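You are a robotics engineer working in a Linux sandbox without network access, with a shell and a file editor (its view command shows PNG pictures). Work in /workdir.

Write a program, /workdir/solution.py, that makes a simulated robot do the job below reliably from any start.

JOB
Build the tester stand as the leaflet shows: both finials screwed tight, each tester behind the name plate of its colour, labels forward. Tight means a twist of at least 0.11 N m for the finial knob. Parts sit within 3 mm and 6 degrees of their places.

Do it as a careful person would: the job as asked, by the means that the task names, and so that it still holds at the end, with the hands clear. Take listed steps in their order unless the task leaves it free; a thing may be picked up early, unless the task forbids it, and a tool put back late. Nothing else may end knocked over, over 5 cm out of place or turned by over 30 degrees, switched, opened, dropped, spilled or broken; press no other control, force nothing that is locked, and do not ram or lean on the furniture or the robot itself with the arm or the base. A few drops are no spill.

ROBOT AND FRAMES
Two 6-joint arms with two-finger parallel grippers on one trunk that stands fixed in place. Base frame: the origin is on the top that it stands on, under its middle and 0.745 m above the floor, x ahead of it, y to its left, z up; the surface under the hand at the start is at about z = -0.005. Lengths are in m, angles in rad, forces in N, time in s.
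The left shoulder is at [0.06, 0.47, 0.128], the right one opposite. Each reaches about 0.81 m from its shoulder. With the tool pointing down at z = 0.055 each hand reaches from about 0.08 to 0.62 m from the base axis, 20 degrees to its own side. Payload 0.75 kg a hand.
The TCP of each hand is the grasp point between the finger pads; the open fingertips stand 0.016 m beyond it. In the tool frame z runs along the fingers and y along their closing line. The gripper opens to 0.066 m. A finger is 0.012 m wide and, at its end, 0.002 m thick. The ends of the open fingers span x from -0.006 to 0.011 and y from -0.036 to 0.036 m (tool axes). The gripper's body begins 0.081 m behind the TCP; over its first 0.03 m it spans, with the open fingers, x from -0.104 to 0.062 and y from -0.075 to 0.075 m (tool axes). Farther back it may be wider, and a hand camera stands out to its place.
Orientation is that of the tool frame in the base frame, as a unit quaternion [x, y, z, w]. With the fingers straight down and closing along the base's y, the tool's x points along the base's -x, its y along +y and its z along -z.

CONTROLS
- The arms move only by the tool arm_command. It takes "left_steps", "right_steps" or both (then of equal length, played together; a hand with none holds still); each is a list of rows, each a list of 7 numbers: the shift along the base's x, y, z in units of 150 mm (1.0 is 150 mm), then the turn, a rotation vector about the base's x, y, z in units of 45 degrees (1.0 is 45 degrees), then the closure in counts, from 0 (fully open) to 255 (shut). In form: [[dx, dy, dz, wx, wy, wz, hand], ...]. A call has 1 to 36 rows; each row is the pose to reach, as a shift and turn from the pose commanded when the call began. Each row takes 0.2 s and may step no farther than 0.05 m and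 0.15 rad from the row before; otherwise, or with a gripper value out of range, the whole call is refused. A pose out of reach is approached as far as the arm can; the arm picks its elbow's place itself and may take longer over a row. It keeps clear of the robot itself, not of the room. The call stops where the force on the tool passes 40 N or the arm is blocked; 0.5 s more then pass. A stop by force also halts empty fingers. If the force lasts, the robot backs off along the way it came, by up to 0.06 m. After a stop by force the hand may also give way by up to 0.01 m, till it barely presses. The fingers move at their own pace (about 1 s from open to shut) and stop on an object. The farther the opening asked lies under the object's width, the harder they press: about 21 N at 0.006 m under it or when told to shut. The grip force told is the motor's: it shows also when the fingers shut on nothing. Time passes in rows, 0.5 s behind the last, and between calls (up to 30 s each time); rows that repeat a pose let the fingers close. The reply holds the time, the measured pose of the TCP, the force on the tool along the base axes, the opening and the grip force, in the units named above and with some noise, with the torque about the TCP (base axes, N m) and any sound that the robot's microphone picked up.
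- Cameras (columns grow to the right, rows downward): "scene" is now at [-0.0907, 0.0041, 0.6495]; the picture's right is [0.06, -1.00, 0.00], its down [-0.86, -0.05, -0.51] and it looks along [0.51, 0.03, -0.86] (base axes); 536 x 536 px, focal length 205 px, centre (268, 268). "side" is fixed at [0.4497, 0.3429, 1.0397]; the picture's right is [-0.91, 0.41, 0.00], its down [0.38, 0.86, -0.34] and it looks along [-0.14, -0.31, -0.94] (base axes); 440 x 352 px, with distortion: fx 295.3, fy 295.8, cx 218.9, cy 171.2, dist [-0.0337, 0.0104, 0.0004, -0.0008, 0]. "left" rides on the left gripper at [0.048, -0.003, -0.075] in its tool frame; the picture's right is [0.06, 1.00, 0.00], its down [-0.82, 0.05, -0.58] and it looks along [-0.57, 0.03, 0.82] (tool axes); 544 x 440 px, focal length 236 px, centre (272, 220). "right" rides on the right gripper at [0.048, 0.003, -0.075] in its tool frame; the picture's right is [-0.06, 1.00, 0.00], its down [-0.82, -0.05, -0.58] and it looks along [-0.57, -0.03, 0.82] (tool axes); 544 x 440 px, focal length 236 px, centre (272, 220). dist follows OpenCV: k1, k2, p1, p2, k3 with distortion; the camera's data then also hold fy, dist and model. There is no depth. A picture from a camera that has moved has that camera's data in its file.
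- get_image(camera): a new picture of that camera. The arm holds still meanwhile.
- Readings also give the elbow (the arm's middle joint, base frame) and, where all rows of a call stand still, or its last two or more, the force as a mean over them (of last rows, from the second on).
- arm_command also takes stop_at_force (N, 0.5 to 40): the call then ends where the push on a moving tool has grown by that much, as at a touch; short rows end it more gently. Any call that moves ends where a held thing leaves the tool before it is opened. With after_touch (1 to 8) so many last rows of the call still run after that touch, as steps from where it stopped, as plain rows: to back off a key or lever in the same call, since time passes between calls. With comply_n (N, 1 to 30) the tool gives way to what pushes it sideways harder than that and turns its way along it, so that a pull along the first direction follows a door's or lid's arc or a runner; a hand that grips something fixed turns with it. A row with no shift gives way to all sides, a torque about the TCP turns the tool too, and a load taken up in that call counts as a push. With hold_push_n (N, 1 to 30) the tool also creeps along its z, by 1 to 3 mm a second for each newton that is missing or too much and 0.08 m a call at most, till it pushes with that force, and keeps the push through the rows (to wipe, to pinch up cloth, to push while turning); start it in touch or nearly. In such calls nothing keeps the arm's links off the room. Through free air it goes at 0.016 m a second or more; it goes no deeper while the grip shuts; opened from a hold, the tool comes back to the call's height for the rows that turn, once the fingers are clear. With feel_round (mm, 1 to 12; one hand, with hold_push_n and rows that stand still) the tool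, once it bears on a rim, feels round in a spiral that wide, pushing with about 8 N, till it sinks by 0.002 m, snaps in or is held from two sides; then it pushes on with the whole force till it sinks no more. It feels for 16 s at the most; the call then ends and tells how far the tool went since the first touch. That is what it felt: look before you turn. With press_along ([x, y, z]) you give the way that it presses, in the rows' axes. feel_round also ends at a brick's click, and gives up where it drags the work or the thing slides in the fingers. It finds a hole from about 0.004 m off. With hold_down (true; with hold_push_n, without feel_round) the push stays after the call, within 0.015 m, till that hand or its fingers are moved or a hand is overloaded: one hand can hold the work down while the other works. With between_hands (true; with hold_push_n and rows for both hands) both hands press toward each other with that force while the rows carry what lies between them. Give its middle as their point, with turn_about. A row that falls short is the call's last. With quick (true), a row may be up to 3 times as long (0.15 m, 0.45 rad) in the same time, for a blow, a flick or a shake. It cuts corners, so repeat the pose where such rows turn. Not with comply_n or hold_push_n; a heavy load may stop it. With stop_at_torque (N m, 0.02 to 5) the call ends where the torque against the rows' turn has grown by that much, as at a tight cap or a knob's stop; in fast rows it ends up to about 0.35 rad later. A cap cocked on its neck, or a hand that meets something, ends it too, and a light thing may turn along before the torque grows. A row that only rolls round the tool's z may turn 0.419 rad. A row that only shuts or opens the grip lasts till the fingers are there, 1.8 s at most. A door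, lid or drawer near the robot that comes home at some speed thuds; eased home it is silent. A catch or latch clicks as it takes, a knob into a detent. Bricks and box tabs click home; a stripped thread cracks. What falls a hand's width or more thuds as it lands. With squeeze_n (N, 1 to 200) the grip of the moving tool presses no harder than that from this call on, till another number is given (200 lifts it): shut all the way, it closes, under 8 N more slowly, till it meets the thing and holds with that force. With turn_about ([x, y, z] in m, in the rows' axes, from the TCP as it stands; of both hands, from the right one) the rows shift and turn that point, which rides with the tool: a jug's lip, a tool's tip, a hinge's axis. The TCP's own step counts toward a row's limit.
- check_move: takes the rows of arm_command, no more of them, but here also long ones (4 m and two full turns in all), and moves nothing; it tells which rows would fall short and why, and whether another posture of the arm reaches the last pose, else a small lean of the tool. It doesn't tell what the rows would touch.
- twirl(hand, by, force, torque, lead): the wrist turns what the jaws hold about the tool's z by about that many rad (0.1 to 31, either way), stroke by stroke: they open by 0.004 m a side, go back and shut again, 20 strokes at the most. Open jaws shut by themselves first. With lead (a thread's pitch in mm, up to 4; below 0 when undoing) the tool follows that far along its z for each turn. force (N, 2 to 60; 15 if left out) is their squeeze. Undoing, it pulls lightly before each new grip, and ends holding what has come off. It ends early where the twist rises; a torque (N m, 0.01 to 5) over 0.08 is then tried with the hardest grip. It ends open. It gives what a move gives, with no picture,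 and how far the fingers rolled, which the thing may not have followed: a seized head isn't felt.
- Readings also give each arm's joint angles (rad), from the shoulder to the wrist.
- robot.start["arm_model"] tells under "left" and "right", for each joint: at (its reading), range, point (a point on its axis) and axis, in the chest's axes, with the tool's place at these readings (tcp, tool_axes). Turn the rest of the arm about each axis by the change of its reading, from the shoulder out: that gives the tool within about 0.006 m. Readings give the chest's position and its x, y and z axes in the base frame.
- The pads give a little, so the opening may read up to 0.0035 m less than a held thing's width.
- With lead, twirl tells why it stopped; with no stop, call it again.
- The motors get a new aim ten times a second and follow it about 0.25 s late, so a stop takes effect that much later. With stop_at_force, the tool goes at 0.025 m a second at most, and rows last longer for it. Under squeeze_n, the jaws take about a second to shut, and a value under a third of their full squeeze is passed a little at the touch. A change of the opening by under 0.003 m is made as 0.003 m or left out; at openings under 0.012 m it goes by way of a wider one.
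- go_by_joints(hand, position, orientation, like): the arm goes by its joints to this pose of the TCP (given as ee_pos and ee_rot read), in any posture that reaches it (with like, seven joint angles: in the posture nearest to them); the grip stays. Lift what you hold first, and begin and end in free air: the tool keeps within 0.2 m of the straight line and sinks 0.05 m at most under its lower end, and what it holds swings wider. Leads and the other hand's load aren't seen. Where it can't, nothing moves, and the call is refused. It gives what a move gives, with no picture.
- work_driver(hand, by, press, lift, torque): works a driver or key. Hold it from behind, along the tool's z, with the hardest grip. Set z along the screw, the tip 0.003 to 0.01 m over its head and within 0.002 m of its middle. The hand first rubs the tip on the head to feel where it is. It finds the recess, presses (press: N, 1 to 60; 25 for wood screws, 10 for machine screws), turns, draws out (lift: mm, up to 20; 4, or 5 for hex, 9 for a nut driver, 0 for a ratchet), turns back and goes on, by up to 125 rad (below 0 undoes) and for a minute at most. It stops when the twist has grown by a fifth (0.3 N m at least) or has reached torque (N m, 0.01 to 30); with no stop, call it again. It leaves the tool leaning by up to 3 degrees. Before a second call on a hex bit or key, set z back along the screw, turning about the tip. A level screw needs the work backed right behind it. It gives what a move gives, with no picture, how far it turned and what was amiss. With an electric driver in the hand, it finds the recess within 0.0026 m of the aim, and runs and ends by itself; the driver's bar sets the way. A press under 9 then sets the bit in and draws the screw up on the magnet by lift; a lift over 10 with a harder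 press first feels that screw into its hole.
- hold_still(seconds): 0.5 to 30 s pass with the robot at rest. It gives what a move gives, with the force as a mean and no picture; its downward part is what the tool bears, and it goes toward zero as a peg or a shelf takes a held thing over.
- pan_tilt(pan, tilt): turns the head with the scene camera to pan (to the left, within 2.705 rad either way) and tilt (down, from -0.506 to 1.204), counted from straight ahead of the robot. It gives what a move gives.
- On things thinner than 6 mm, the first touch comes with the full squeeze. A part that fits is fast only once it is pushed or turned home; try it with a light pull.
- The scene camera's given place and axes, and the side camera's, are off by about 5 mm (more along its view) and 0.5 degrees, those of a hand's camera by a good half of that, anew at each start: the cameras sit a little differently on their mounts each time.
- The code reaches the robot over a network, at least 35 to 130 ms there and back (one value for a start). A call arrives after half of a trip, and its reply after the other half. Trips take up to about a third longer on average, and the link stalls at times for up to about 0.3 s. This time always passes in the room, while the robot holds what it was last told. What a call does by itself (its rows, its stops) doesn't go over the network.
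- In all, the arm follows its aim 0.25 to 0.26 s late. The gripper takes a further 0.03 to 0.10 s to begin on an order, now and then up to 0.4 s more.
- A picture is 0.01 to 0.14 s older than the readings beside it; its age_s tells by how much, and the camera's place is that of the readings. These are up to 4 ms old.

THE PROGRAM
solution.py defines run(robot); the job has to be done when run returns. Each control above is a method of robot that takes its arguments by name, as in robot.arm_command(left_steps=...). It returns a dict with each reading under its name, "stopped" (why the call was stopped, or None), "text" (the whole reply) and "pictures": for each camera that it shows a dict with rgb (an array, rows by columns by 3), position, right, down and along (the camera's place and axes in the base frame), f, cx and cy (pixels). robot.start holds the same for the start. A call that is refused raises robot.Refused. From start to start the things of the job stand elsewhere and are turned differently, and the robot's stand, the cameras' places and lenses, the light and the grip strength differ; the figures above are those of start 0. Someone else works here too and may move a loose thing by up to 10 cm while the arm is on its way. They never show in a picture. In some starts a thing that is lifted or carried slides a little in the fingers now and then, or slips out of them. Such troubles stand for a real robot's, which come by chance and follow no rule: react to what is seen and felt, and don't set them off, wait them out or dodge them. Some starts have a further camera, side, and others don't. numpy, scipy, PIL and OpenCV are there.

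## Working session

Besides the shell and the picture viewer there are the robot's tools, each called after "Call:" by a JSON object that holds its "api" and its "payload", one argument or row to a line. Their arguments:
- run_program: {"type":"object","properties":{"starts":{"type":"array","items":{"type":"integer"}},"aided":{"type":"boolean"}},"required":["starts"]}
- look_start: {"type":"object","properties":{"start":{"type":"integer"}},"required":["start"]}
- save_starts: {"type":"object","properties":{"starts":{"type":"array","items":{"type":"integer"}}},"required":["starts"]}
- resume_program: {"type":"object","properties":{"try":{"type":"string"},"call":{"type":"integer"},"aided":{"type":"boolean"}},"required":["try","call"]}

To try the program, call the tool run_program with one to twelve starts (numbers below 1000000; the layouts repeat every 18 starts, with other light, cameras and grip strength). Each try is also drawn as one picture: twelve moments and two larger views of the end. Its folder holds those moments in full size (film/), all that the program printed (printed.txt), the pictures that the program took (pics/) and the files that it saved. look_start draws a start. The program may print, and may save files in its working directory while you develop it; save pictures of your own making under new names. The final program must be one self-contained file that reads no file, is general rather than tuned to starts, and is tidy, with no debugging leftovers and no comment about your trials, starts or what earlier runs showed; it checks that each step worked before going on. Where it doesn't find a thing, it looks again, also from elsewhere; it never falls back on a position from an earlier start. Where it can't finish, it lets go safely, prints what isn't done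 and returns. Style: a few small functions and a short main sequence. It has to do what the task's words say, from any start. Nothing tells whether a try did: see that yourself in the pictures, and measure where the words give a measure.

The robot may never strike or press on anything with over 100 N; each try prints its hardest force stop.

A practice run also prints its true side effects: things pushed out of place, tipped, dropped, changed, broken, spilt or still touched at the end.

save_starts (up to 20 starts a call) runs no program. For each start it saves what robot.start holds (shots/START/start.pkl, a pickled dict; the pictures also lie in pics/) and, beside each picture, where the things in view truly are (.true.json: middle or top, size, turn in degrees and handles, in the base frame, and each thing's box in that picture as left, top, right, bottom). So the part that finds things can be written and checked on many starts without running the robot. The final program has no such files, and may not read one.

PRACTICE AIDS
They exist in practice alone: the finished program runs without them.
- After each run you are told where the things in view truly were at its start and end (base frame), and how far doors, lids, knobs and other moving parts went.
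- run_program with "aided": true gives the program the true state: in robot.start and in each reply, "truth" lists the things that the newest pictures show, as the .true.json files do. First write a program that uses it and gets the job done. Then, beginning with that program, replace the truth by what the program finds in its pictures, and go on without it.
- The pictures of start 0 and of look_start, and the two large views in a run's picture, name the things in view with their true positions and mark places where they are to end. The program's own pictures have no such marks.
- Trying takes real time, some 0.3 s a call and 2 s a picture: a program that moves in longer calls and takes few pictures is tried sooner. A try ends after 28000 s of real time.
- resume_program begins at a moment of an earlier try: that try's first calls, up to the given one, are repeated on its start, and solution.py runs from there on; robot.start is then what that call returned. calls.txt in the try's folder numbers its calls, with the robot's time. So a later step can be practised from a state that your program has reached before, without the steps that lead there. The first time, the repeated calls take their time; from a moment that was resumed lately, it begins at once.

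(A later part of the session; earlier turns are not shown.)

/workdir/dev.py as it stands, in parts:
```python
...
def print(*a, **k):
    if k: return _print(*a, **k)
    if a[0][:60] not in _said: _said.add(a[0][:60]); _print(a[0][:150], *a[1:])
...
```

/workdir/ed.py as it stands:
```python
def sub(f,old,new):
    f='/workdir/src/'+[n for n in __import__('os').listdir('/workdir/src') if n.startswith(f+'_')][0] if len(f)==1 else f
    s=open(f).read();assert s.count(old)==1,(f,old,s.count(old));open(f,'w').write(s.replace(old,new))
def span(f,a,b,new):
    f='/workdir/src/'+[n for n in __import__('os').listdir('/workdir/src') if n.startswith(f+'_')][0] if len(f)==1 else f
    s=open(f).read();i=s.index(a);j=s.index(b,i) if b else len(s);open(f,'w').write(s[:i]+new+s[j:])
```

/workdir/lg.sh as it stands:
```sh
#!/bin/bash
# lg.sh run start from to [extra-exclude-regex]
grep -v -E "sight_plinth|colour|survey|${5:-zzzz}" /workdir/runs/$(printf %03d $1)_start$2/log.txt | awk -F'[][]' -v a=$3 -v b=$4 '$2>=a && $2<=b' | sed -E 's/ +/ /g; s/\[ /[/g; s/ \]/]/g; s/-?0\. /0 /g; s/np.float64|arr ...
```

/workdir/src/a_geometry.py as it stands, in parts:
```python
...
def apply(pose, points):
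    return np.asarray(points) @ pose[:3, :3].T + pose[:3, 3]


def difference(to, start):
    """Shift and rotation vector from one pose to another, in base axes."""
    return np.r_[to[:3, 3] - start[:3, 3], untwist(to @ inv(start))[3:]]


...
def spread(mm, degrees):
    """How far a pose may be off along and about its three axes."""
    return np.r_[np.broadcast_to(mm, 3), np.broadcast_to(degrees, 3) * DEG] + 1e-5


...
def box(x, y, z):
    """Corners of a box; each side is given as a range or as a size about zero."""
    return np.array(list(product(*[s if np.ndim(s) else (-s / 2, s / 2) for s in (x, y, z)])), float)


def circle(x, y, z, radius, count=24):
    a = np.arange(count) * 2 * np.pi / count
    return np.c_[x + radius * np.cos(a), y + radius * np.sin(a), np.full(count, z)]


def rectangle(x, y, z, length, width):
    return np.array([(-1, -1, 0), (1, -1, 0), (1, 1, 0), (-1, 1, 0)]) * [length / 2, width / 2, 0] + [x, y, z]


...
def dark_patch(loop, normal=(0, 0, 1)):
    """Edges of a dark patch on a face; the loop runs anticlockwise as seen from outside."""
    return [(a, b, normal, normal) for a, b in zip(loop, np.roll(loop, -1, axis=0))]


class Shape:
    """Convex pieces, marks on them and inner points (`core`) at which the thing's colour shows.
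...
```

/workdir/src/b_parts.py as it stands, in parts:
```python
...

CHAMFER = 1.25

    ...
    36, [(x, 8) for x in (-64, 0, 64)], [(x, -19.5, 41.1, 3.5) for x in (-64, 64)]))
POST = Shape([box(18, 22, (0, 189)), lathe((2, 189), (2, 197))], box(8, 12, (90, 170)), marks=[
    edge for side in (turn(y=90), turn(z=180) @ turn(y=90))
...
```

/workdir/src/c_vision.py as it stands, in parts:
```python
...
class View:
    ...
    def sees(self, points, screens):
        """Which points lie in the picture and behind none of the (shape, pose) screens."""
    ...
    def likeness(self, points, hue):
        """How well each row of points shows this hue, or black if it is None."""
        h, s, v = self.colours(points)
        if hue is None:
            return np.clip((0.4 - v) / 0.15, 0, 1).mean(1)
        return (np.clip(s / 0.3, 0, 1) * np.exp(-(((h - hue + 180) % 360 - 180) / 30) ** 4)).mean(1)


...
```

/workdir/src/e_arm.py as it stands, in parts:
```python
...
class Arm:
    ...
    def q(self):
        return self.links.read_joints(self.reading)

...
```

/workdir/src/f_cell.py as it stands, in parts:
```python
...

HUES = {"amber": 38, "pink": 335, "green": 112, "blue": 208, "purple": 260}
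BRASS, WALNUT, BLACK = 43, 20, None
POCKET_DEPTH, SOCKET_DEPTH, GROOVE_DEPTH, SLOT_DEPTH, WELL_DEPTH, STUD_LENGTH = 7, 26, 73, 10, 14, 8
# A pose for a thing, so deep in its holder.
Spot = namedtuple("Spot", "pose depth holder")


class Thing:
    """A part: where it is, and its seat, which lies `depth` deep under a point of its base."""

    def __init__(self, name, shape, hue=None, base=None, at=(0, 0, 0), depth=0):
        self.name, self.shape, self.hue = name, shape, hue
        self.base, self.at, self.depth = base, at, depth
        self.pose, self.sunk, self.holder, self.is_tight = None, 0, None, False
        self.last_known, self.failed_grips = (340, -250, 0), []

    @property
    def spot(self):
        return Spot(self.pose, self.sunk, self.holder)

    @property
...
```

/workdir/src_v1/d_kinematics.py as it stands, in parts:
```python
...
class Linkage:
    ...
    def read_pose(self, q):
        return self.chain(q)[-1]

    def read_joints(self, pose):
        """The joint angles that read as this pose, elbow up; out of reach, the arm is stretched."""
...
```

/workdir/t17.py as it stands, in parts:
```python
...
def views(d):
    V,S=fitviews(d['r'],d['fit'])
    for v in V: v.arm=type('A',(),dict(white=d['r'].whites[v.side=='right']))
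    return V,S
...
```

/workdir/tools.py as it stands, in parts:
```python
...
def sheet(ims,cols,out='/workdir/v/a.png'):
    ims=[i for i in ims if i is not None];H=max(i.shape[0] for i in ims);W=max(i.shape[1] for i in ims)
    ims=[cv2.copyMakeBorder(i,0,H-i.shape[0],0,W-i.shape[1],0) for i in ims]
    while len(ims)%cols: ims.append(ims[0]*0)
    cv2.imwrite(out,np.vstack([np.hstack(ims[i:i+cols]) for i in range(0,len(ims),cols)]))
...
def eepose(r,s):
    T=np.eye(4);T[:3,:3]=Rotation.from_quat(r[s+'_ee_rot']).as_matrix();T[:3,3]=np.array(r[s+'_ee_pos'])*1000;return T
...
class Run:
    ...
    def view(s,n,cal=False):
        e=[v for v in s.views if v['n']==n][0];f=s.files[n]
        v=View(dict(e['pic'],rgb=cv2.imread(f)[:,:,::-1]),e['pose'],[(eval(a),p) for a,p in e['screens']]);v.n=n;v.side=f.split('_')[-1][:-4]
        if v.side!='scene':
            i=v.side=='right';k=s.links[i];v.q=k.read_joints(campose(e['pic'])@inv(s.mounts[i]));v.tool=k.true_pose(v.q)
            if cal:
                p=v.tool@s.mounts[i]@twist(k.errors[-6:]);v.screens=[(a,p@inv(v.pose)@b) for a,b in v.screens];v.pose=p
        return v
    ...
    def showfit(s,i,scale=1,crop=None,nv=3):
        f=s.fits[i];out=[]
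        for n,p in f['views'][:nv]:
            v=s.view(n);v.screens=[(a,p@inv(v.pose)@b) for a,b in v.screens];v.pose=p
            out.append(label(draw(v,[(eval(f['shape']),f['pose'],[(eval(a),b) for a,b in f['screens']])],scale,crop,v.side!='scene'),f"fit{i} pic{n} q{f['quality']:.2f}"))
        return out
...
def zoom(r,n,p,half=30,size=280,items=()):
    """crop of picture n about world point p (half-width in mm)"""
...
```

```bash
cd /workdir && ./lg.sh 22 28 300 440 "track|align|sink" | cut -c1-140 | grep -E "post|hover" | head -24; echo; ./lg.sh 22 26 820 945 "track|align|sink" | cut -c1-140 | grep -E "cup|hover" | head -16
```

```text
[307] HELD left post | display post [-113.3 70.5 89.] tilt 1 err [-0.3 0 0.4] yaw err -0.5
[307] down left post aside 0.5 above 1.0 [0.28 0.47 0.88 -0.71 -0.12 -0.52]
[312] SEEN left post | display post [-112.3 70.3 89.] tilt 0 err [-0.1 -0.3 0.] yaw err -0.2
[312] plan right post 29 39 0.05
[317] SEEN right post | display post [405.7 147.2 87.] tilt 0 err [1. 0.1 -0.1] yaw err -2.1
[324] gripped right post 21.6 [-0.25 -0.05 0.34 -0.05 0.29 0.41]
[330] HELD right post | display post [107.6 68. 142.] tilt 0 err [6.1 1.3 -0.1] yaw err -0.8
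[334] hover [0.52 0.24 29.97 0.33 0.22 0.17]
[339] HELD right post | display post [107.6 68. 115.] tilt 3 err [8.4 1.3 -2.3] yaw err 0.1
[339] down right post aside 2.0 above 24.4 [-0.29 -2.01 24.24 1.24 0.29 0.15]
[342] HELD right post | display post [107.2 66. 146.] tilt 3 err [6.8 1.1 -1.9] yaw err -0.0
[347] hover [-0.37 -0.35 28.94 -0.26 -0.12 0.21]
[352] HELD right post | display post [105.5 67.5 115.] tilt 0 err [8.8 1.1 -2.4] yaw err 0.4
[352] down right post aside 3.5 above 24.2 [-0.68 -3.45 24.12 -0.55 -0.11 0.42]
[355] HELD right post | display post [104.2 66.8 147.] tilt 1 err [7.1 1.2 -2.2] yaw err -0.1
[362] hover [0.28 0.05 28.24 -0.15 0.19 0.09]
[367] HELD right post | display post [105.9 69.4 115.] tilt 1 err [9. 1.6 -2.1] yaw err 0.2
[367] down right post aside 4.5 above 24.7 [1.09 -4.33 24.43 -0.98 0.37 0.21]
[370] HELD right post | display post [106.4 71.4 148.] tilt 1 err [8.7 0.5 -2.8] yaw err -0.1
[375] hover [0.52 0.13 30.3 -0.3 -0.55 0.16]
[381] HELD right post | display post [102.1 66.3 115.] tilt 0 err [8.7 2. -2.4] yaw err -0.5
[381] down right post aside 1.7 above 24.2 [-1.3 1.03 24.13 0.16 -0.4 0.51]
[384] HELD right post | display post [101.1 66.5 146.] tilt 1 err [7.2 1. -1.6] yaw err 0.3
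[388] hover [-0.27 -0.14 29.92 0.19 0.33 0.14]

[820] HELD blotter cup | blotter cup [-2.1 17.1 110.] tilt 0 err [0.4 0.9 2.2] yaw err 168.8
[827] hover [0.03 0.79 17.07 0.35 -0.24 -0.05]
[833] HELD blotter cup | blotter cup [-2.1 36.2 91.] tilt 1 err [-0.1 0.1 1.6] yaw err 168.7
[833] down blotter cup aside 3.4 above 15.0 [1. 3.3 14.7 0.78 0.86 -0.36]
[836] HELD blotter cup | blotter cup [-3.1 36.2 117.] tilt 1 err [0.5 0.3 2.] yaw err 168.7
[842] hover [0.1 -0.05 17.21 0.13 -0.22 -0.02]
[848] HELD blotter cup | blotter cup [-2.1 36.2 90.] tilt 1 err [-0.1 -0.2 2.1] yaw err 169.1
[848] down blotter cup aside 2.8 above 14.5 [0.16 2.76 14.2 0.03 1. 0.01]
[851] HELD blotter cup | blotter cup [-2.1 36.2 119.] tilt 1 err [0.2 0.9 2.2] yaw err 168.9
[859] hover [1.75 -1.22 17.19 0.49 -0.8 -0.47]
[865] HELD blotter cup | blotter cup [-2. 38.2 92.] tilt 3 err [0.3 0.4 1.7] yaw err 169.0
[865] down blotter cup aside 6.0 above 16.5 [4.88 3.56 15.9 1.48 -1.88 -0.03]
[868] HELD blotter cup | blotter cup [-2. 39.2 120.] tilt 3 err [0 -0.2 1.8] yaw err 168.8
[874] hover [-0.3 -0.48 15.76 -0.42 -0.55 0.25]
[883] HELD blotter cup | blotter cup [-1.2 34.1 76.] tilt 0 err [0.2 -1.4 1.5] yaw err 168.8
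[883] down blotter cup aside 5.5 above -0.2 [-5.37 1.19 -0.38 0.34 0.48 -0.27]
```

```bash
cd /workdir && ./lg.sh 22 28 305 345 "sink" | cut -c1-140 | grep -E "track|align"; echo; ./lg.sh 22 26 780 945 "sink" | cut -c1-140 | grep -E "RISER|down" | head -24;  cat > t25.py <<'E'
from tools import *
ims=[]
r=Run(22,28)
for i,f in enumerate(r.fits):
    if f['n']==330: print(f['shape'],f['quality'],f['count'],difference(f['pose'],f['guess'])/spread(1,1)); ims+=r.showfit(i,0.8) if len(ims)<4 else []
r=Run(22,26)
for i,f in enumerate(r.fits):
    if f['n']==883 and f['shape']=='RISER': ims+=r.showfit(i,0.8)
sheet(ims,3)
E
python3 t25.py
```

```text
[307] fit 294 track PLINTH q 0.00 n 0 [0 0 0 0 0 -0.]
[307] fit 295 align PLINTH q 0.81 n 296 [-0.52 0.64 0.18 0.02 -0.11 -0.02]
[312] fit 298 track PLINTH q 0.00 n 0 [0 0 0 0 0 -0.]
[312] fit 299 align PLINTH q 0.82 n 297 [-0.54 0.64 0.1 0.02 -0.1 -0.01]
[330] fit 302 track PLINTH q 0.84 n 100 [0.08 0.39 0.49 0 0 -0.13]
[330] fit 303 align PLINTH q 0.79 n 175 [-5.18 -1.35 -1.05 0.19 0.3 -0.05]
[339] fit 306 track PLINTH q 0.80 n 121 [0.12 0.43 0.15 0 0 -0.02]
[339] fit 307 align PLINTH q 0.78 n 167 [-5.69 -0.88 -1.45 0.25 0.28 -0.1]
[342] fit 310 track PLINTH q 0.81 n 119 [-0.15 -0.3 0.2 0 0 0.09]
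[342] fit 311 align PLINTH q 0.79 n 176 [-4.84 -1.65 -1.23 0.11 0.29 -0.03]

[799] down blotter cup aside 4.4 above -0.9 [-1.37 4.13 -0.92 1.11 1.03 -0.13]
[820] fit 394 track RISER q 0.51 n 313 [1.25 0.01 0.01 0 0 -0.]
[833] fit 399 track RISER q 0.47 n 306 [-0.22 -0.57 0 0 0 -0.]
[833] down blotter cup aside 3.4 above 15.0 [1. 3.3 14.7 0.78 0.86 -0.36]
[836] fit 404 track RISER q 0.58 n 275 [-0.13 0.88 0 0 0 0.]
[848] fit 409 track RISER q 0.47 n 277 [0.62 -0.92 0.01 0 0 -0.]
[848] down blotter cup aside 2.8 above 14.5 [0.16 2.76 14.2 0.03 1. 0.01]
[851] fit 414 track RISER q 0.59 n 256 [-0.53 0.74 0 0 0 0.]
[865] fit 419 track RISER q 0.47 n 279 [0.79 -0.75 0.01 0 0 -0.]
[865] down blotter cup aside 6.0 above 16.5 [4.88 3.56 15.9 1.48 -1.88 -0.03]
[868] fit 424 track RISER q 0.58 n 231 [-0.32 0.31 0 0 0 0.]
[883] fit 429 track RISER q 0.47 n 237 [2.84 0.19 0.03 0 0 -0.]
[883] down blotter cup aside 5.5 above -0.2 [-5.37 1.19 -0.38 0.34 0.48 -0.27]
[886] fit 434 track RISER q 0.55 n 271 [-2.5 -0.02 -0.03 0 0 -0.]
[897] fit 439 track RISER q 0.47 n 288 [0.28 -0.61 0 0 0 -0.]
[897] down blotter cup aside 3.8 above 16.5 [0.66 3.73 16.25 -0.32 1. 0.23]
[900] fit 444 track RISER q 0.57 n 245 [-0.31 0.22 0 0 0 -0.]
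[913] fit 449 track RISER q 0.55 n 252 [5.44 0.55 0.07 0 0 -0.]
[913] down blotter cup aside 7.8 above -0.5 [-7.82 0.59 -0.63 0.48 0.41 0.31]
[916] fit 454 track RISER q 0.53 n 261 [-5.09 -0.28 -0.06 0 0 0.]
[926] fit 459 track RISER q 0.43 n 261 [1.94 0 0.02 0 0 -0.]
[926] down blotter cup aside 2.3 above 14.3 [-0.61 2.18 14.12 0.09 0.87 -0.24]
[929] fit 464 track RISER q 0.60 n 221 [-0.37 -0.22 0 0 0 -0.]
[940] fit 469 track RISER q 0.47 n 266 [2.31 0.24 0.03 0 0 -0.]
PLINTH 0.8424305 100 [ 0.08  0.39  0.49 -0.    0.   -0.13]
PLINTH 0.7889744 175 [-5.18 -1.35 -1.05  0.19  0.3  -0.05]
POST 0.56950444 580 [ 4.22 -6.84  0.23 -1.33 -1.14  0.2 ]
POST 0.5806328 572 [ 4.06 -5.86 -0.88 -0.24 -0.89  0.58]
```

View /workdir/v/a.png

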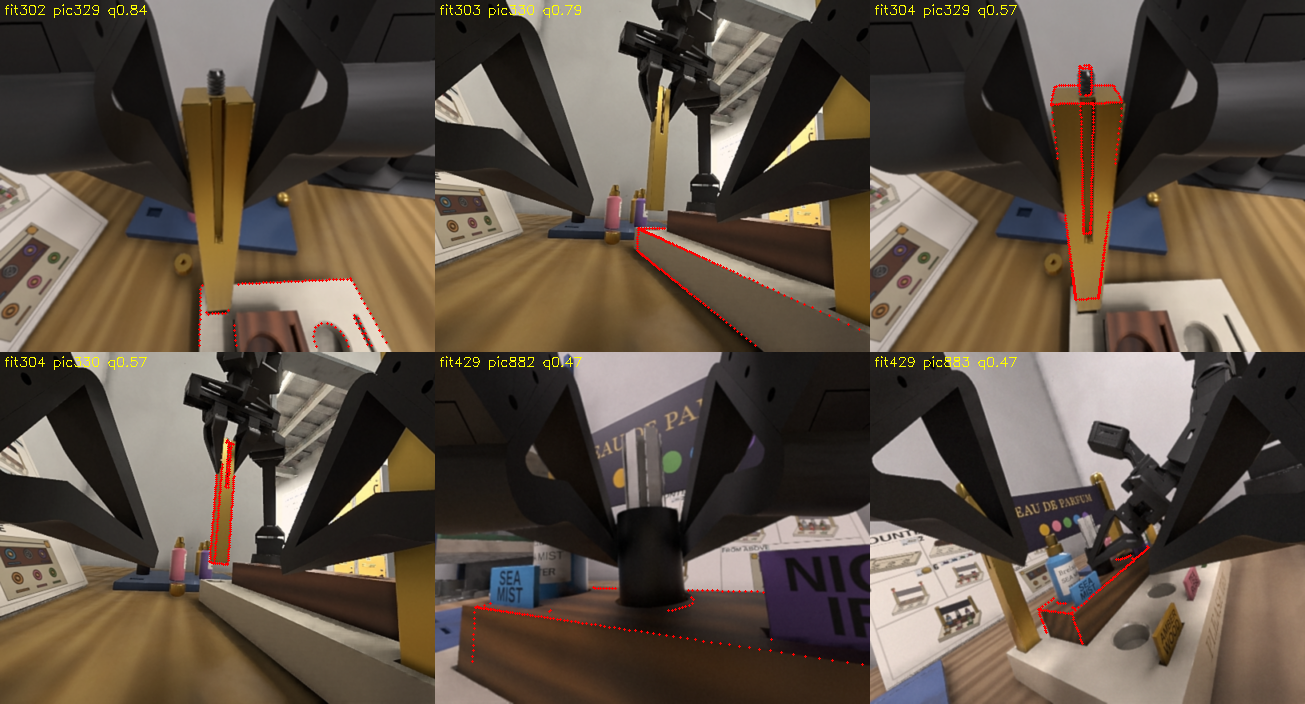

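```bash
cd /workdir && cat t8.py; ./lg.sh 22 28 56 104 "track|align|sink|slid|fit" | cut -c1-140; ./lg.sh 22 28 520 660 "track|align|sink|slid|fit" | grep -E "plan|move|down" | cut -c1-140 | tail -12; echo;  ./lg.sh 22 19 915 924 "track|align|sink|slid|fit" | cut -c1-140; ./lg.sh 22 24 891 921 "track|align|sink|slid|fit" | cut -c1-200
```

```text
# why no way: t8.py run start thingname [goal]
from t7 import *
def why(c,t,spot):
    from collections import Counter
    for arm in c.arms:
      for g in GRIPS[t.shape]:
        tool=spot.pose@g.pose
        if tool[2,2]>-.3 or abs(tool[2,1])>.2: continue
        st=[arm.links.joints_for(at,0) for at in (shift(z=8)@tool,backed_off(tool),shift(z=spot.depth+LIFT)@tool)]
        ok=[arm.links.allows(q,.03) for q in st]
        if st[0][2]<.3: continue
        o=c.solids(t);w=min(g.width+14,OPEN)
        worst=min((c.gap([s],[b],30),nm(s[0]),nm(b[0]),i) for i,(q,op) in enumerate(zip(st,(w,OPEN,g.width))) for s in arm.solids(q,op) for b in o)
        yield arm.side[0],g.kind,tool[:3,2].round(1),ok,st[1].round(2),round(c.gap(hand_solids(tool,w),o,20),1),round(worst[0],1),worst[1:]
def nm(sh):
    import tools
    return ([k for k,v in vars(tools).items() if v is sh]+['MAT'])[0]
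if __name__=='__main__':
    r=Run(*sys.argv[1:3]);c=restored(r,*r.survey) if hasattr(r,'survey') else restored(r)
    for t in c.things:
        if sys.argv[3] in t.name: break
        g=t.seat if t.base else plinth_spot(c);t.pose=g.pose
    print(t.pose)
    for x in why(c,t,t.seat if len(sys.argv)>4 else Spot(t.pose,t.sunk,None)): print(*x)
[56] calibration [0.4 0.4 0.2 0.4 0.6 1.1 0.3 0.4 0.3 0.2 0.2 0.2 0.3 0.3 0.2 0.3 0.1 0.1 0.3]
[56] label -116.0 7.9
[56] label -102.0 7.6
[56] label -53.0 3.8
[56] label -61.0 7.3
[56] label -77.0 6.3
[56] SURVEY missing [] finials [(([362., -152., 19.]), (-1.0)), (([224., -290., 13.]), (1.0))]
[56] plan plinth 4 3 0.05
[56] move right ((0, -12.5, 28), -10, 18, 180) 0.03 0.05 [140.35 -46.41 -0.73] 1.0
[63] at grip [0.14 -0.9 0.51 0.12 -0.22 -0.15]
[64] gripped plinth 20.0 [-0.15 0.21 0.91 0.1 -0.36 -0.61]
[81] plan plinth 3 3 0.05
[81] move right ((0, -12.5, 28), -10, 18, 180) 0.03 0.05 [214.76 -20.65 -1.42] 1.0
[89] at grip [0.05 -0.67 -0.17 0.24 0.31 0.16]
[90] gripped plinth 20.5 [-1.34 -0.59 -0.69 0.1 0.42 -0.51]
[103] plan finial of the left post 3 16 inf
[103] TROUBLE no hand can bring the finial of the left post to its place ['build', 'persist', 'persist', 'bring', 'plan']
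[537] down right post aside 3.1 above 1.8 [0.47 -3.1 1.58 -1.2 -0.36 -0.17]
[542] plan header card 40 26 0.08
[542] move left ((0, 0, 62), 15, 3, 0) 0.03 0.08 [282.84 -1.28 121.13] 1.0
[578] down header card aside 0.5 above 0.4 [0 -0.46 -0.19 -0.4 0.39 -0.04]
[583] plan finial of the left post 4 2 inf
[583] move right ((0, 0, 8), 140, 24, 0) 0.14 1.07 [50 -220 11.17] 0.0
[605] down finial of the left post aside 2.4 above -0.1 [-1.79 1.54 -0.19 0.72 0.27 -0.12]
[609] plan finial of the left post 7 2 inf
[609] move right ((0, 0, 10), -40, 24, 0) 0.19 0.59 [70 -100 -0.73] 1.0
[630] down finial of the left post aside 2.3 above 2.6 [-1.04 2.02 2.3 1.4 -0.1 0.36]
[634] plan finial of the left post 13 2 0.14
[634] move left ((0, 0, 13), 0, 24, 0) 0.09 0.14 [255.72 106.66 194.97] 1.0

[923] STOCK lost []
[923] STOCK missing []
[923] plan purple plate 0 3 inf
[923] TROUBLE no hand can bring the purple plate to its place ['build', 'persist', 'persist', 'bring', 'plan']
[923] TROUBLE the purple plate could not be put in its place ['run', 'run', 'build', 'persist', 'persist']
[923] plan blue plate 14 1 inf
[923] TROUBLE no hand can bring the blue plate to its place ['build', 'persist', 'persist', 'bring', 'plan']
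[891] STOCK lost []
[891] STOCK missing []
[891] plan purple plate 0 3 inf
[891] TROUBLE no hand can bring the purple plate to its place ['build', 'persist', 'persist', 'bring', 'plan']
[891] TROUBLE the purple plate could not be put in its place ['run', 'run', 'build', 'persist', 'persist']
[891] plan blue plate 18 4 0.12
[891] move left ((0, 0, 22), -15, 40, 270) 0.05 0.12 [298.11 -34.44 43.03] 1.0
[894] SEEN blue plate | name plate [114.8 -286.3 2.] tilt 0 err [-0.2 -2. 1.9] yaw err -0.2
[899] at grip [0.32 0.43 1.21 0.06 -0.36 -0.19]
[900] gripped blue plate 38.9 [-0.26 1.09 0.21 0.03 -0.56 -0.19]
[907] HELD blue plate | name plate [-59.6 11.9 65.] tilt 7 err [-0.9 0 -0.5] yaw err -0.8
[909] hover [-0.23 0.43 12.91 -0.47 0.15 0.01]
[916] HELD blue plate | name plate [-62.9 4.9 49.] tilt 1 err [-0.3 3.4 -0.3] yaw err -0.3
[916] down blue plate aside 9.8 above 1.8 [-4.59 -8.64 0.94 -27.04 12.01 0.51]
[919] HELD blue plate | name plate [-64.3 5.3 86.] tilt 1 err [0.2 6. 0.7] yaw err -0.3
[920] REPLY arm_command None ['left hand out of reach, approached as far as the arm can: row 4 (row 4: the arm is stretched; short by 0.001 m and 0.052 rad)']
```

```bash
cd /workdir && cat > t28.py <<'E'
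from tools import *
r=Run(sys.argv[1],sys.argv[2]);i=int(sys.argv[3]);s=('left','right')[i];k=r.links[i]
for n,c in enumerate(r.calls[:-1],1):
    if c['name']=='arm_command' and s+'_steps' in c['args'] and 'travel' in c['who'] and int(sys.argv[4])<=n<=int(sys.argv[5]):
        aim,lead=r.calls[n]['aims'][i];P=eepose(c['r'],s);q=k.read_joints(P)
        if c['args'][s+'_steps'][-1]!=c['args'][s+'_steps'][-2]: continue
        print(n,c['who'][-4],'q',q.round(2),'sag',((aim-lead-q)*1e3).round(),'cart',(difference(k.read_pose(aim-lead),P)/spread(1,1)).round(1))
E
python3 t28.py 22 24 0 1 910 | sed -E 's/ +/ /g; s/\. / /g' | awk 'NR<=4 || (NR>10 && NR<=30) || $1>890'
```

```text
3 park q [-0.22 -0.44 1.74 0.01 1.75 -0.22] sag [ -9 -9 8 6 -17 -8.] cart [ 0.7 -1.1 -0.1 0.1 -1.1 0 ]
7 look_at q [-1.07 0.21 1.23 -0 1.54 -0 ] sag [ -2 -12 -8 6 -6 1.] cart [ 0.8 -0.5 8.3 -1.2 -1 -0.1]
9 look_at q [-1.32 0.19 1.26 0.18 1.54 -0.79] sag [ -2 -11 -1 6 -8 -10.] cart [ 0.3 -0.4 5.4 -1.1 -0.5 0.4]
11 look_at q [-0.72 0.17 1.3 -0.26 1.49 1.45] sag [ -2 -15 5 -2 -21 5.] cart [ 0.3 -1.5 6.2 -1.3 -1.3 -0.1]
26 look_at q [-0.47 -0.31 1.79 0.01 1.84 -0.08] sag [ -6 2 4 5 -13 -4.] cart [ 1.8 -1.3 -1.8 0.1 -0.6 -0.1]
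28 park q [-0.23 -0.44 1.76 0.02 1.73 -0.22] sag [ -6 5 1 3 -13 -6.] cart [ 3 -1.5 -1 0.1 -0.5 0 ]
54 grasp q [-1.15 0.72 0.99 0.17 1.46 1.8 ] sag [ 0 -9 -7 3 -15 -2.] cart [ 2.5 -4.3 6.7 -1.5 -0.8 -0 ]
76 look_at q [-0.73 0.08 1.38 -0.31 1.59 1.22] sag [ 13 -17 37 -22 -11 19.] cart [-3.3 4.2 -3.5 -0.7 0.9 -0.2]
78 look_at q [-1.12 -0.14 1.6 -0.01 1.42 0.06] sag [ 15 -30 48 -26 -44 15.] cart [-1.2 3.5 -3.7 -1.9 0.5 -0.1]
80 look_at q [-1.45 0.26 1.12 0.29 1.68 -1.03] sag [ 1 -58 84 -3 -78 -15.] cart [-0.5 4.4 0.9 -3 -0.3 -0.4]
82 look_at q [-0.84 -0.31 1.7 0.01 1.78 -0.62] sag [ 14 -39 55 -16 -51 8.] cart [-2.2 3.2 -6.3 -2.1 -0.7 0.2]
84 look_at q [-0.53 -0.38 1.84 0 1.69 0.69] sag [ 32 -10 33 -25 -24 37.] cart [-0.3 3.4 -7.3 -1.3 0.6 -0.4]
86 look_at q [-0.63 0.12 1.38 -0 1.69 -0.18] sag [ 15 -44 61 -17 -57 8.] cart [-2.3 4.6 -1.3 -2.1 -1.3 0.4]
88 look_at q [-0.71 -0.72 2.25 0.1 1.5 -0.84] sag [ 27 -24 42 -12 -48 27.] cart [ 0.6 2 -8.7 -1.4 -0.9 -0.3]
90 park q [-0.24 -0.42 1.76 0.03 1.73 -0.23] sag [ 37 -38 43 -26 -42 33.] cart [-2.8 4.3 -3.8 -1.7 -1.7 -0.2]
113 grasp q [-1.18 0.44 1.42 0.1 1.17 2.36] sag [ -6 -9 8 12 -7 -11.] cart [-0.9 0.1 2.2 -0.2 -0.7 0 ]
134 grasp q [-0.6 0.21 1.74 0.04 1.23 1.12] sag [ 12 -2 8 -14 -11 15.] cart [ 0.7 2.1 -1.6 -0.8 0.3 0.1]
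143 insert q [-1.2 0.63 1.11 -0.04 1.44 2.53] sag [ -1 -17 14 17 -14 -9.] cart [ 2.4 1.1 4.2 -0.5 -1.2 0.3]
181 park q [-0.27 -0.43 1.74 0.06 1.76 -0.26] sag [ 35 -26 47 -25 -43 24.] cart [-1.1 3.7 -7.8 -1.5 -0.9 0.2]
194 look_at q [-1.51 0.22 1.7 0.69 0.94 -1.4 ] sag [ 2 -28 50 33 -67 -44.] cart [-0.5 0.5 0.9 -2.9 -0.2 -0.9]
234 park q [-0.27 -0.44 1.77 0.08 1.72 -0.31] sag [ 42 -24 41 -27 -50 39.] cart [ 1.2 4.5 -6.5 -1.6 -1.4 -0.3]
248 look_at q [-2.07 0.05 2.04 0.83 1.18 -1.88] sag [-13 -20 43 36 -41 -62.] cart [-1.5 2.1 -2.4 -2.7 0.6 -0.7]
276 grasp q [-0.73 0.65 1.11 0.48 1.74 0.98] sag [ 9 -13 11 -17 -12 -8.] cart [ 0.1 1.6 1.4 -1.3 -0.2 0.8]
287 insert q [-1.4 0.49 0.79 0.37 1.54 2.35] sag [ -6 -32 44 16 -14 -20.] cart [-1 5.8 3.8 -0.4 -0.7 0.7]
893 grasp q [-0.78 -0.42 2.53 0.18 0.83 2.41] sag [-45 4 30 50 -28 -72.] cart [-5.2 -0.4 -7.6 0.8 -1.2 -0.4]
903 insert q [-1.06 0.73 0.94 -0.21 1.45 -2.16] sag [ -18 -66 118 22 -105 10.] cart [-6.4 1.6 -0.4 -2 -2.7 -0.6]
```

```bash
cd /workdir && python3 t28.py 22 23 1 1 1300 | sed -E 's/ +/ /g; s/\. / /g' | awk 'NR%5==0' | cut -d' ' -f1,2,10-; cat > t29.py <<'E'
from tools import *
A=[];B=[]
for kk in (19,20,22,23,24,26,28,30):
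  r=Run(22,kk)
  for i,s in enumerate(('left','right')):
    k=r.links[i];S=[]
    for n,c in enumerate(r.calls[:60],1):
      if c['name']=='arm_command' and s+'_steps' in c['args'] and 'travel' in c['who'] and c['args'][s+'_steps'][-1]==c['args'][s+'_steps'][-2]:
        aim,lead=r.calls[n]['aims'][i];q=k.read_joints(eepose(c['r'],s));S.append((aim-lead-q)*1e3)
    print(kk,s[0],np.mean(S,0).round(),np.std(S,0).round())
E
python3 t29.py | sed -E 's/ +/ /g; s/\. / /g'
```

```text
35 look_at -1.75] sag [ 0 -7 -8 4 -7 -8.] cart [ 0.5 1.7 6.6 1 -0.8 0.4]
46 look_at 0.02] sag [ 6 -0 -13 -0 -4 3.] cart [ 2.4 2.3 4.3 0.2 -1 0.2]
80 grasp -0.42] sag [ -2 -8 -20 -2 6 -6.] cart [ 3.2 3.6 7.6 1.1 -0.5 0.1]
140 look_at 1.81] sag [ -7 -14 -3 -5 -6 -2.] cart [1.2 2.5 4.7 0.9 0.7 0 ]
295 park 0.22] sag [ 0 4 -6 -1 -10 1.] cart [ 3.3 0.6 1.1 0.1 -0.7 -0.1]
477 start_thread -2.79] sag [ 1 -13 7 -4 -20 -8.] cart [ 0.9 0.9 2.8 1.2 -0.9 0.5]
660 park 0.27] sag [ 12 -2 16 -22 -14 10.] cart [ 0.8 -1.2 -4 -1.1 -0.3 -0.1]
753 look_at 2.17] sag [11 16 -8 -7 28 34.] cart [-0.3 1.9 0.3 0.9 -0.1 -1.2]
836 park 0.26] sag [ 16 -4 18 -20 -15 14.] cart [-0 -0.2 -4.2 -1 -0.3 -0.1]
913 insert 1.22] sag [ 6 -12 -16 -13 11 8.] cart [-0.6 1.6 12.4 1.1 -0.8 -0.2]
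1029 grasp 1.2 ] sag [ 20 13 -1 -55 9 72.] cart [ 0.6 2.3 -0.7 -0.1 -0.8 -0.7]
1111 insert 1.18] sag [ -2 2 -16 -12 9 13.] cart [ 3.4 2.3 4.1 0.3 -0.6 -0.7]
1206 look_at 0.02] sag [ 22 -9 16 -33 -17 32.] cart [-0.9 -0.7 -2.1 0.1 -1.4 -0.6]
1216 look_at -1.1 ] sag [ 8 -31 43 -16 -47 11.] cart [-1.6 -1.4 -3.7 -0.3 -2.2 -0.1]
19 l [ -3 -8 3 3 -17 -5.] [4 5 7 5 6 5.]
19 r [ -1 -13 -9 1 -1 -1.] [4 7 5 6 4 5.]
20 l [ -2 -5 -3 1 -13 -3.] [4 7 8 3 7 5.]
20 r [-1 -9 -4 -1 -8 -0.] [2 7 3 3 3 5.]
22 l [-0 -7 -5 1 -8 1.] [3 7 4 4 4 4.]
22 r [ 1 -9 -5 -1 -9 1.] [2 6 2 4 2 3.]
23 l [ -2 -6 -0 1 -14 -2.] [4 6 7 4 4 6.]
23 r [ 1 -7 -7 -0 -7 -1.] [4 7 3 2 2 5.]
24 l [ -2 -7 1 2 -14 -2.] [3 7 5 3 5 5.]
24 r [ 0 -8 -7 -1 -7 0.] [3 5 6 2 4 4.]
26 l [ -2 -6 2 1 -16 -0.] [3 6 5 5 5 4.]
26 r [-0 -8 -7 0 -7 -2.] [3 6 2 4 3 4.]
28 l [ -3 -7 2 4 -15 -3.] [5 7 8 4 6 5.]
28 r [ -3 -10 -7 2 -4 -3.] [5 6 7 5 4 7.]
30 l [ -3 -7 -0 4 -14 -4.] [5 7 4 4 4 5.]
30 r [ -2 -10 -11 2 -3 -3.] [4 7 6 5 4 5.]
```

```bash
cd /workdir && for s in 19 20 23 24 26 28 30; do echo -n "$s: "; grep "header card colour" runs/022_start$s/log.txt | awk '$(NF-1)+0>100 || $(NF-2)+0>100 {printf "%s/%s ", $5,$7}'; echo; done; cat > t25.py <<'E'
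from tools import *
ims=[]
r=Run(22,22)
for i,f in enumerate(r.fits):
    if f['n']==779 and f['shape']=='HEADER' and len(ims)<8: ims+=r.showfit(i,0.65,None,4)
sheet(ims,4)
E
python3 t25.py
```

```text
19: 0.91/0.82 0.20/0.14 0.82/0.86 0.61/0.79 0.66/0.81 0.55/0.75 0.71/0.79 0.61/0.75 0.65/0.77 0.60/0.78 0.56/0.75 0.71/0.74 0.82/0.80 0.67/0.76 0.69/0.77 0.85/0.73 
20: 0.93/0.84 0.16/0.29 0.93/0.88 0.92/0.87 0.90/0.89 0.96/0.88 0.55/0.75 0.90/0.84 0.51/0.75 0.66/0.78 0.58/0.76 0.64/0.79 0.69/0.79 
23: 0.98/0.87 0.27/0.16 0.57/0.66 0.74/0.77 0.94/0.81 
24: 0.98/0.86 0.39/0.05 0.97/0.85 0.49/0.78 0.87/0.85 0.98/0.82 0.93/0.83 0.90/0.80 0.93/0.80 0.97/0.79 0.83/0.80 0.95/0.83 0.81/0.79 0.83/0.81 0.73/0.78 0.97/0.81 0.98/0.82 
26: 0.97/0.84 0.19/0.28 0.65/0.70 0.91/0.83 0.65/0.74 0.76/0.78 
28: 0.95/0.80 0.41/0.09 0.97/0.82 0.91/0.76 0.98/0.83 0.87/0.76 0.89/0.83 
30: 0.92/0.81 0.30/0.04 0.98/0.85 0.91/0.86 0.88/0.88 0.98/0.87 0.76/0.76 0.87/0.82 0.78/0.77 
```

View /workdir/v/a.png

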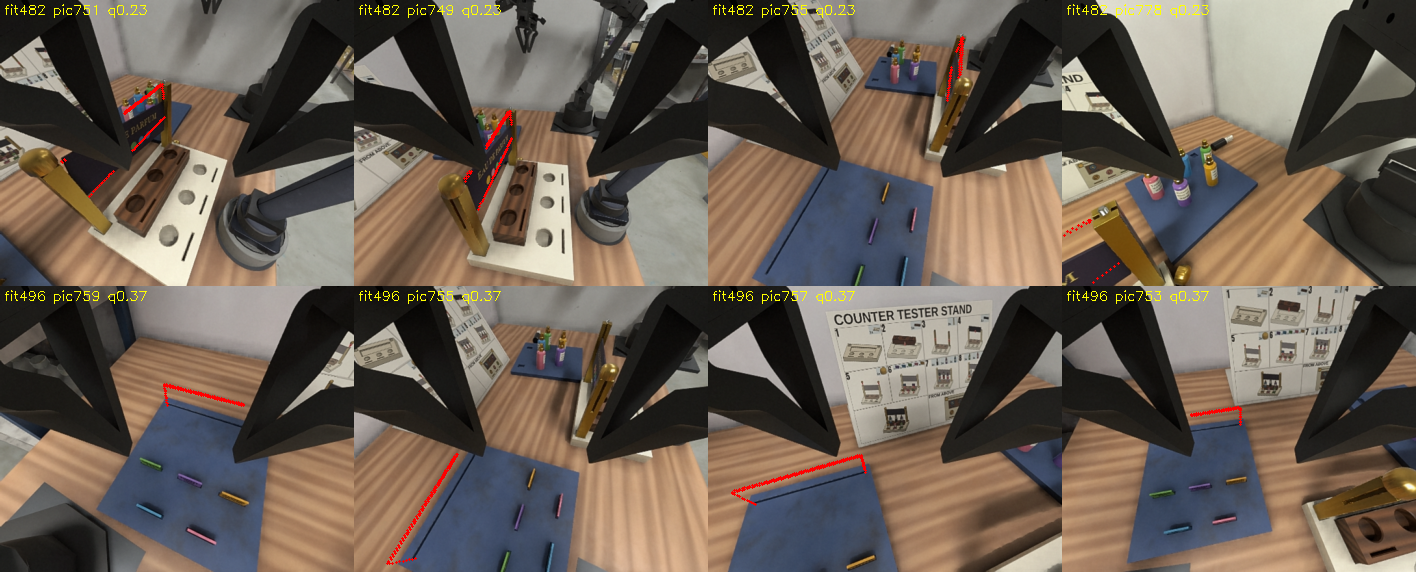

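```bash
cd /workdir && cat ed.py && cp -r src src_v22
python3 - <<'E'
from ed import *
sub('f','''HUES = {"amber": 38, "pink": 335, "green": 112, "blue": 208, "purple": 260}
BRASS, WALNUT, BLACK = 43, 20, None
POCKET_DEPTH, SOCKET_DEPTH, GROOVE_DEPTH, SLOT_DEPTH, WELL_DEPTH, STUD_LENGTH = 7, 26, 73, 10, 14, 8
''','')
span('b','CHAMFER = 1.25','POST = Shape','''HUES = {"amber": 38, "pink": 335, "green": 112, "blue": 208, "purple": 260}
GOLD, BRASS, WALNUT, BLACK = 43, 40, 20, None
POCKET_DEPTH, SOCKET_DEPTH, GROOVE_DEPTH, SLOT_DEPTH, WELL_DEPTH, STUD_LENGTH = 7, 26, 73, 10, 15, 8
CHAMFER = 1.25


def openings(top, wells, rectangles):
    loops = [circle(x, y, -CHAMFER, 15.6) for x, y in wells]
    loops += [rectangle(x, y, -CHAMFER, *size) for x, y, *size in rectangles]
    return [edge for loop in loops for edge in dark_patch(loop + top)]


PLINTH_OPENINGS = openings((0, 0, 32), [(x, -37) for x in (-75, 0, 75)], [
    *[(x, -72, 41.1, 3.5) for x in (-75, 0, 75)], *[(x, 70, 18.4, 22.4) for x in (-112, 112)], (0, 25, 190.8, 56.8)])
RISER_OPENINGS = [(x, 8) for x in (-64, 0, 64)], [(x, -19.5, 41.1, 3.5) for x in (-64, 64)]
PLINTH = Shape([box(260, 176, (0, 32))], marks=PLINTH_OPENINGS, sunk=CHAMFER)
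RISER = Shape([box(190, 56, (0, 36))], box(100, 20, (10, 30)), openings((0, 0, 36), *RISER_OPENINGS), CHAMFER)
PLINTH_AND_RISER = Shape([box(260, 176, (0, 32)), box(190, (-3, 53), (25, 61))], sunk=CHAMFER,
                         marks=PLINTH_OPENINGS + openings((0, 25, 61), *RISER_OPENINGS))
''')
sub('c','''        return (np.clip(s / 0.3, 0, 1) * np.exp(''','''        vivid = (s - 0.38) / 0.14 if hue == GOLD else s / 0.3  # wood has the hue of gold, but is duller
        return (np.clip(vivid, 0, 1) * np.exp(''')
E
grep -n "POST = Shape" -B3 src/b_parts.py | cut -c1-80; grep -h -E "SEEN (.* tester|blotter)" runs/022_start{23,26,28,30}/log.txt | sed -E 's/ +/ /g' | grep -E " (44|73|76)\. ?\] tilt" | awk -F'err' '{print $2}' | tr '\n' ' '
```

```text
def sub(f,old,new):
    f='/workdir/src/'+[n for n in __import__('os').listdir('/workdir/src') if n.startswith(f+'_')][0] if len(f)==1 else f
    s=open(f).read();assert s.count(old)==1,(f,old,s.count(old));open(f,'w').write(s.replace(old,new))
def span(f,a,b,new):
    f='/workdir/src/'+[n for n in __import__('os').listdir('/workdir/src') if n.startswith(f+'_')][0] if len(f)==1 else f
    s=open(f).read();i=s.index(a);j=s.index(b,i) if b else len(s);open(f,'w').write(s[:i]+new+s[j:])
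22-RISER = Shape([box(190, 56, (0, 36))], box(100, 20, (10, 30)), openings((0, 0
23-PLINTH_AND_RISER = Shape([box(260, 176, (0, 32)), box(190, (-3, 53), (25, 61)
24-                         marks=PLINTH_OPENINGS + openings((0, 25, 61), *RISER
25:POST = Shape([box(18, 22, (0, 189)), lathe((2, 189), (2, 197))], box(8, 12, (
 [1. 0.8 0.9] yaw   [0.3 1.1 2. ] yaw   [ 1.1 1.5 -0.3] yaw   [-0.1 0.5 1.1] yaw   [0.7 0.2 0.9] yaw   [0.3 0. 0.8] yaw   [0. 0.3 0.9] yaw   [-0.4 -0.2 1.9] yaw   [1. 0.2 0.8] yaw   [ 0.8 -1. 0.9] yaw   [ 1.2 -0.2 1.5] yaw   [0.4 0.3 0.7] yaw   [-0.3 -0.6 0.4] yaw   [-0.5 1.4 1.1] yaw   [-0.2 0. -0. ] yaw   [ 0.6 -1.1 0.5] yaw   [ 0.8 -0.6 0.9] yaw   [0.6 0.5 1.2] yaw   [ 0.4 -0.5 1.4] yaw   [-1. 0.5 1.1] yaw   [ 0.4 -0.2 1.2] yaw   [ 0.3 -0.6 0.9] yaw   [-0.3 -1.4 1.2] yaw   [-0.1 0. 0.4] yaw   [ 0.8 -1. 1.7] yaw   [-0.7 -0.5 0.4] yaw  
```

```bash
cd /workdir && cat > t25.py <<'E'
from tools import *
ims=[]
for k in (19,20,24):
    r=Run(22,k)
    for nm,sh,p in r.things:
        if sh in('PLATE','TESTER') and p is not None and p[2,2]<.9:
            print(k,nm,p[:3,3],p[:3,2],p[:3,1])
            c=apply(p,(0,0,14));vs=sorted([e for e in r.views[-45:] if 'scene' not in r.files[e['n']]],key=lambda e:norm(e['pose'][:3,3]-c))
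            got=0
            for e in vs:
                v=r.view(e['n'])
                if v.sees(c[None],[])[0] and got<3 and sh=='PLATE': ims.append(zoom(r,e['n'],c,40,240,[(eval(sh),p)]));got+=1
sheet(ims[:18],6)
E
python3 t25.py
```

```text
19 purple plate [ 200.4  -122.85   55.14] [-1.   -0.   -0.04] [ 0.04 -0.01 -1.  ]
20 blue plate [249.87 324.56  12.77] [1.   0.02 0.  ] [ 0.    0.01 -1.  ]
24 purple plate [186.62  30.22  25.03] [0.43 0.9  0.01] [-0.01  0.01 -1.  ]
24 blue plate [277.03 279.7    8.12] [-0.99  0.1   0.02] [-0.02  0.01 -1.  ]
24 green plate [354.55 301.86   7.12] [-0.99  0.12 -0.02] [ 0.02 -0.01 -1.  ]
24 amber plate [264.76 -27.04  51.21] [-0.5  -0.87  0.03] [-0.04 -0.01 -1.  ]
```

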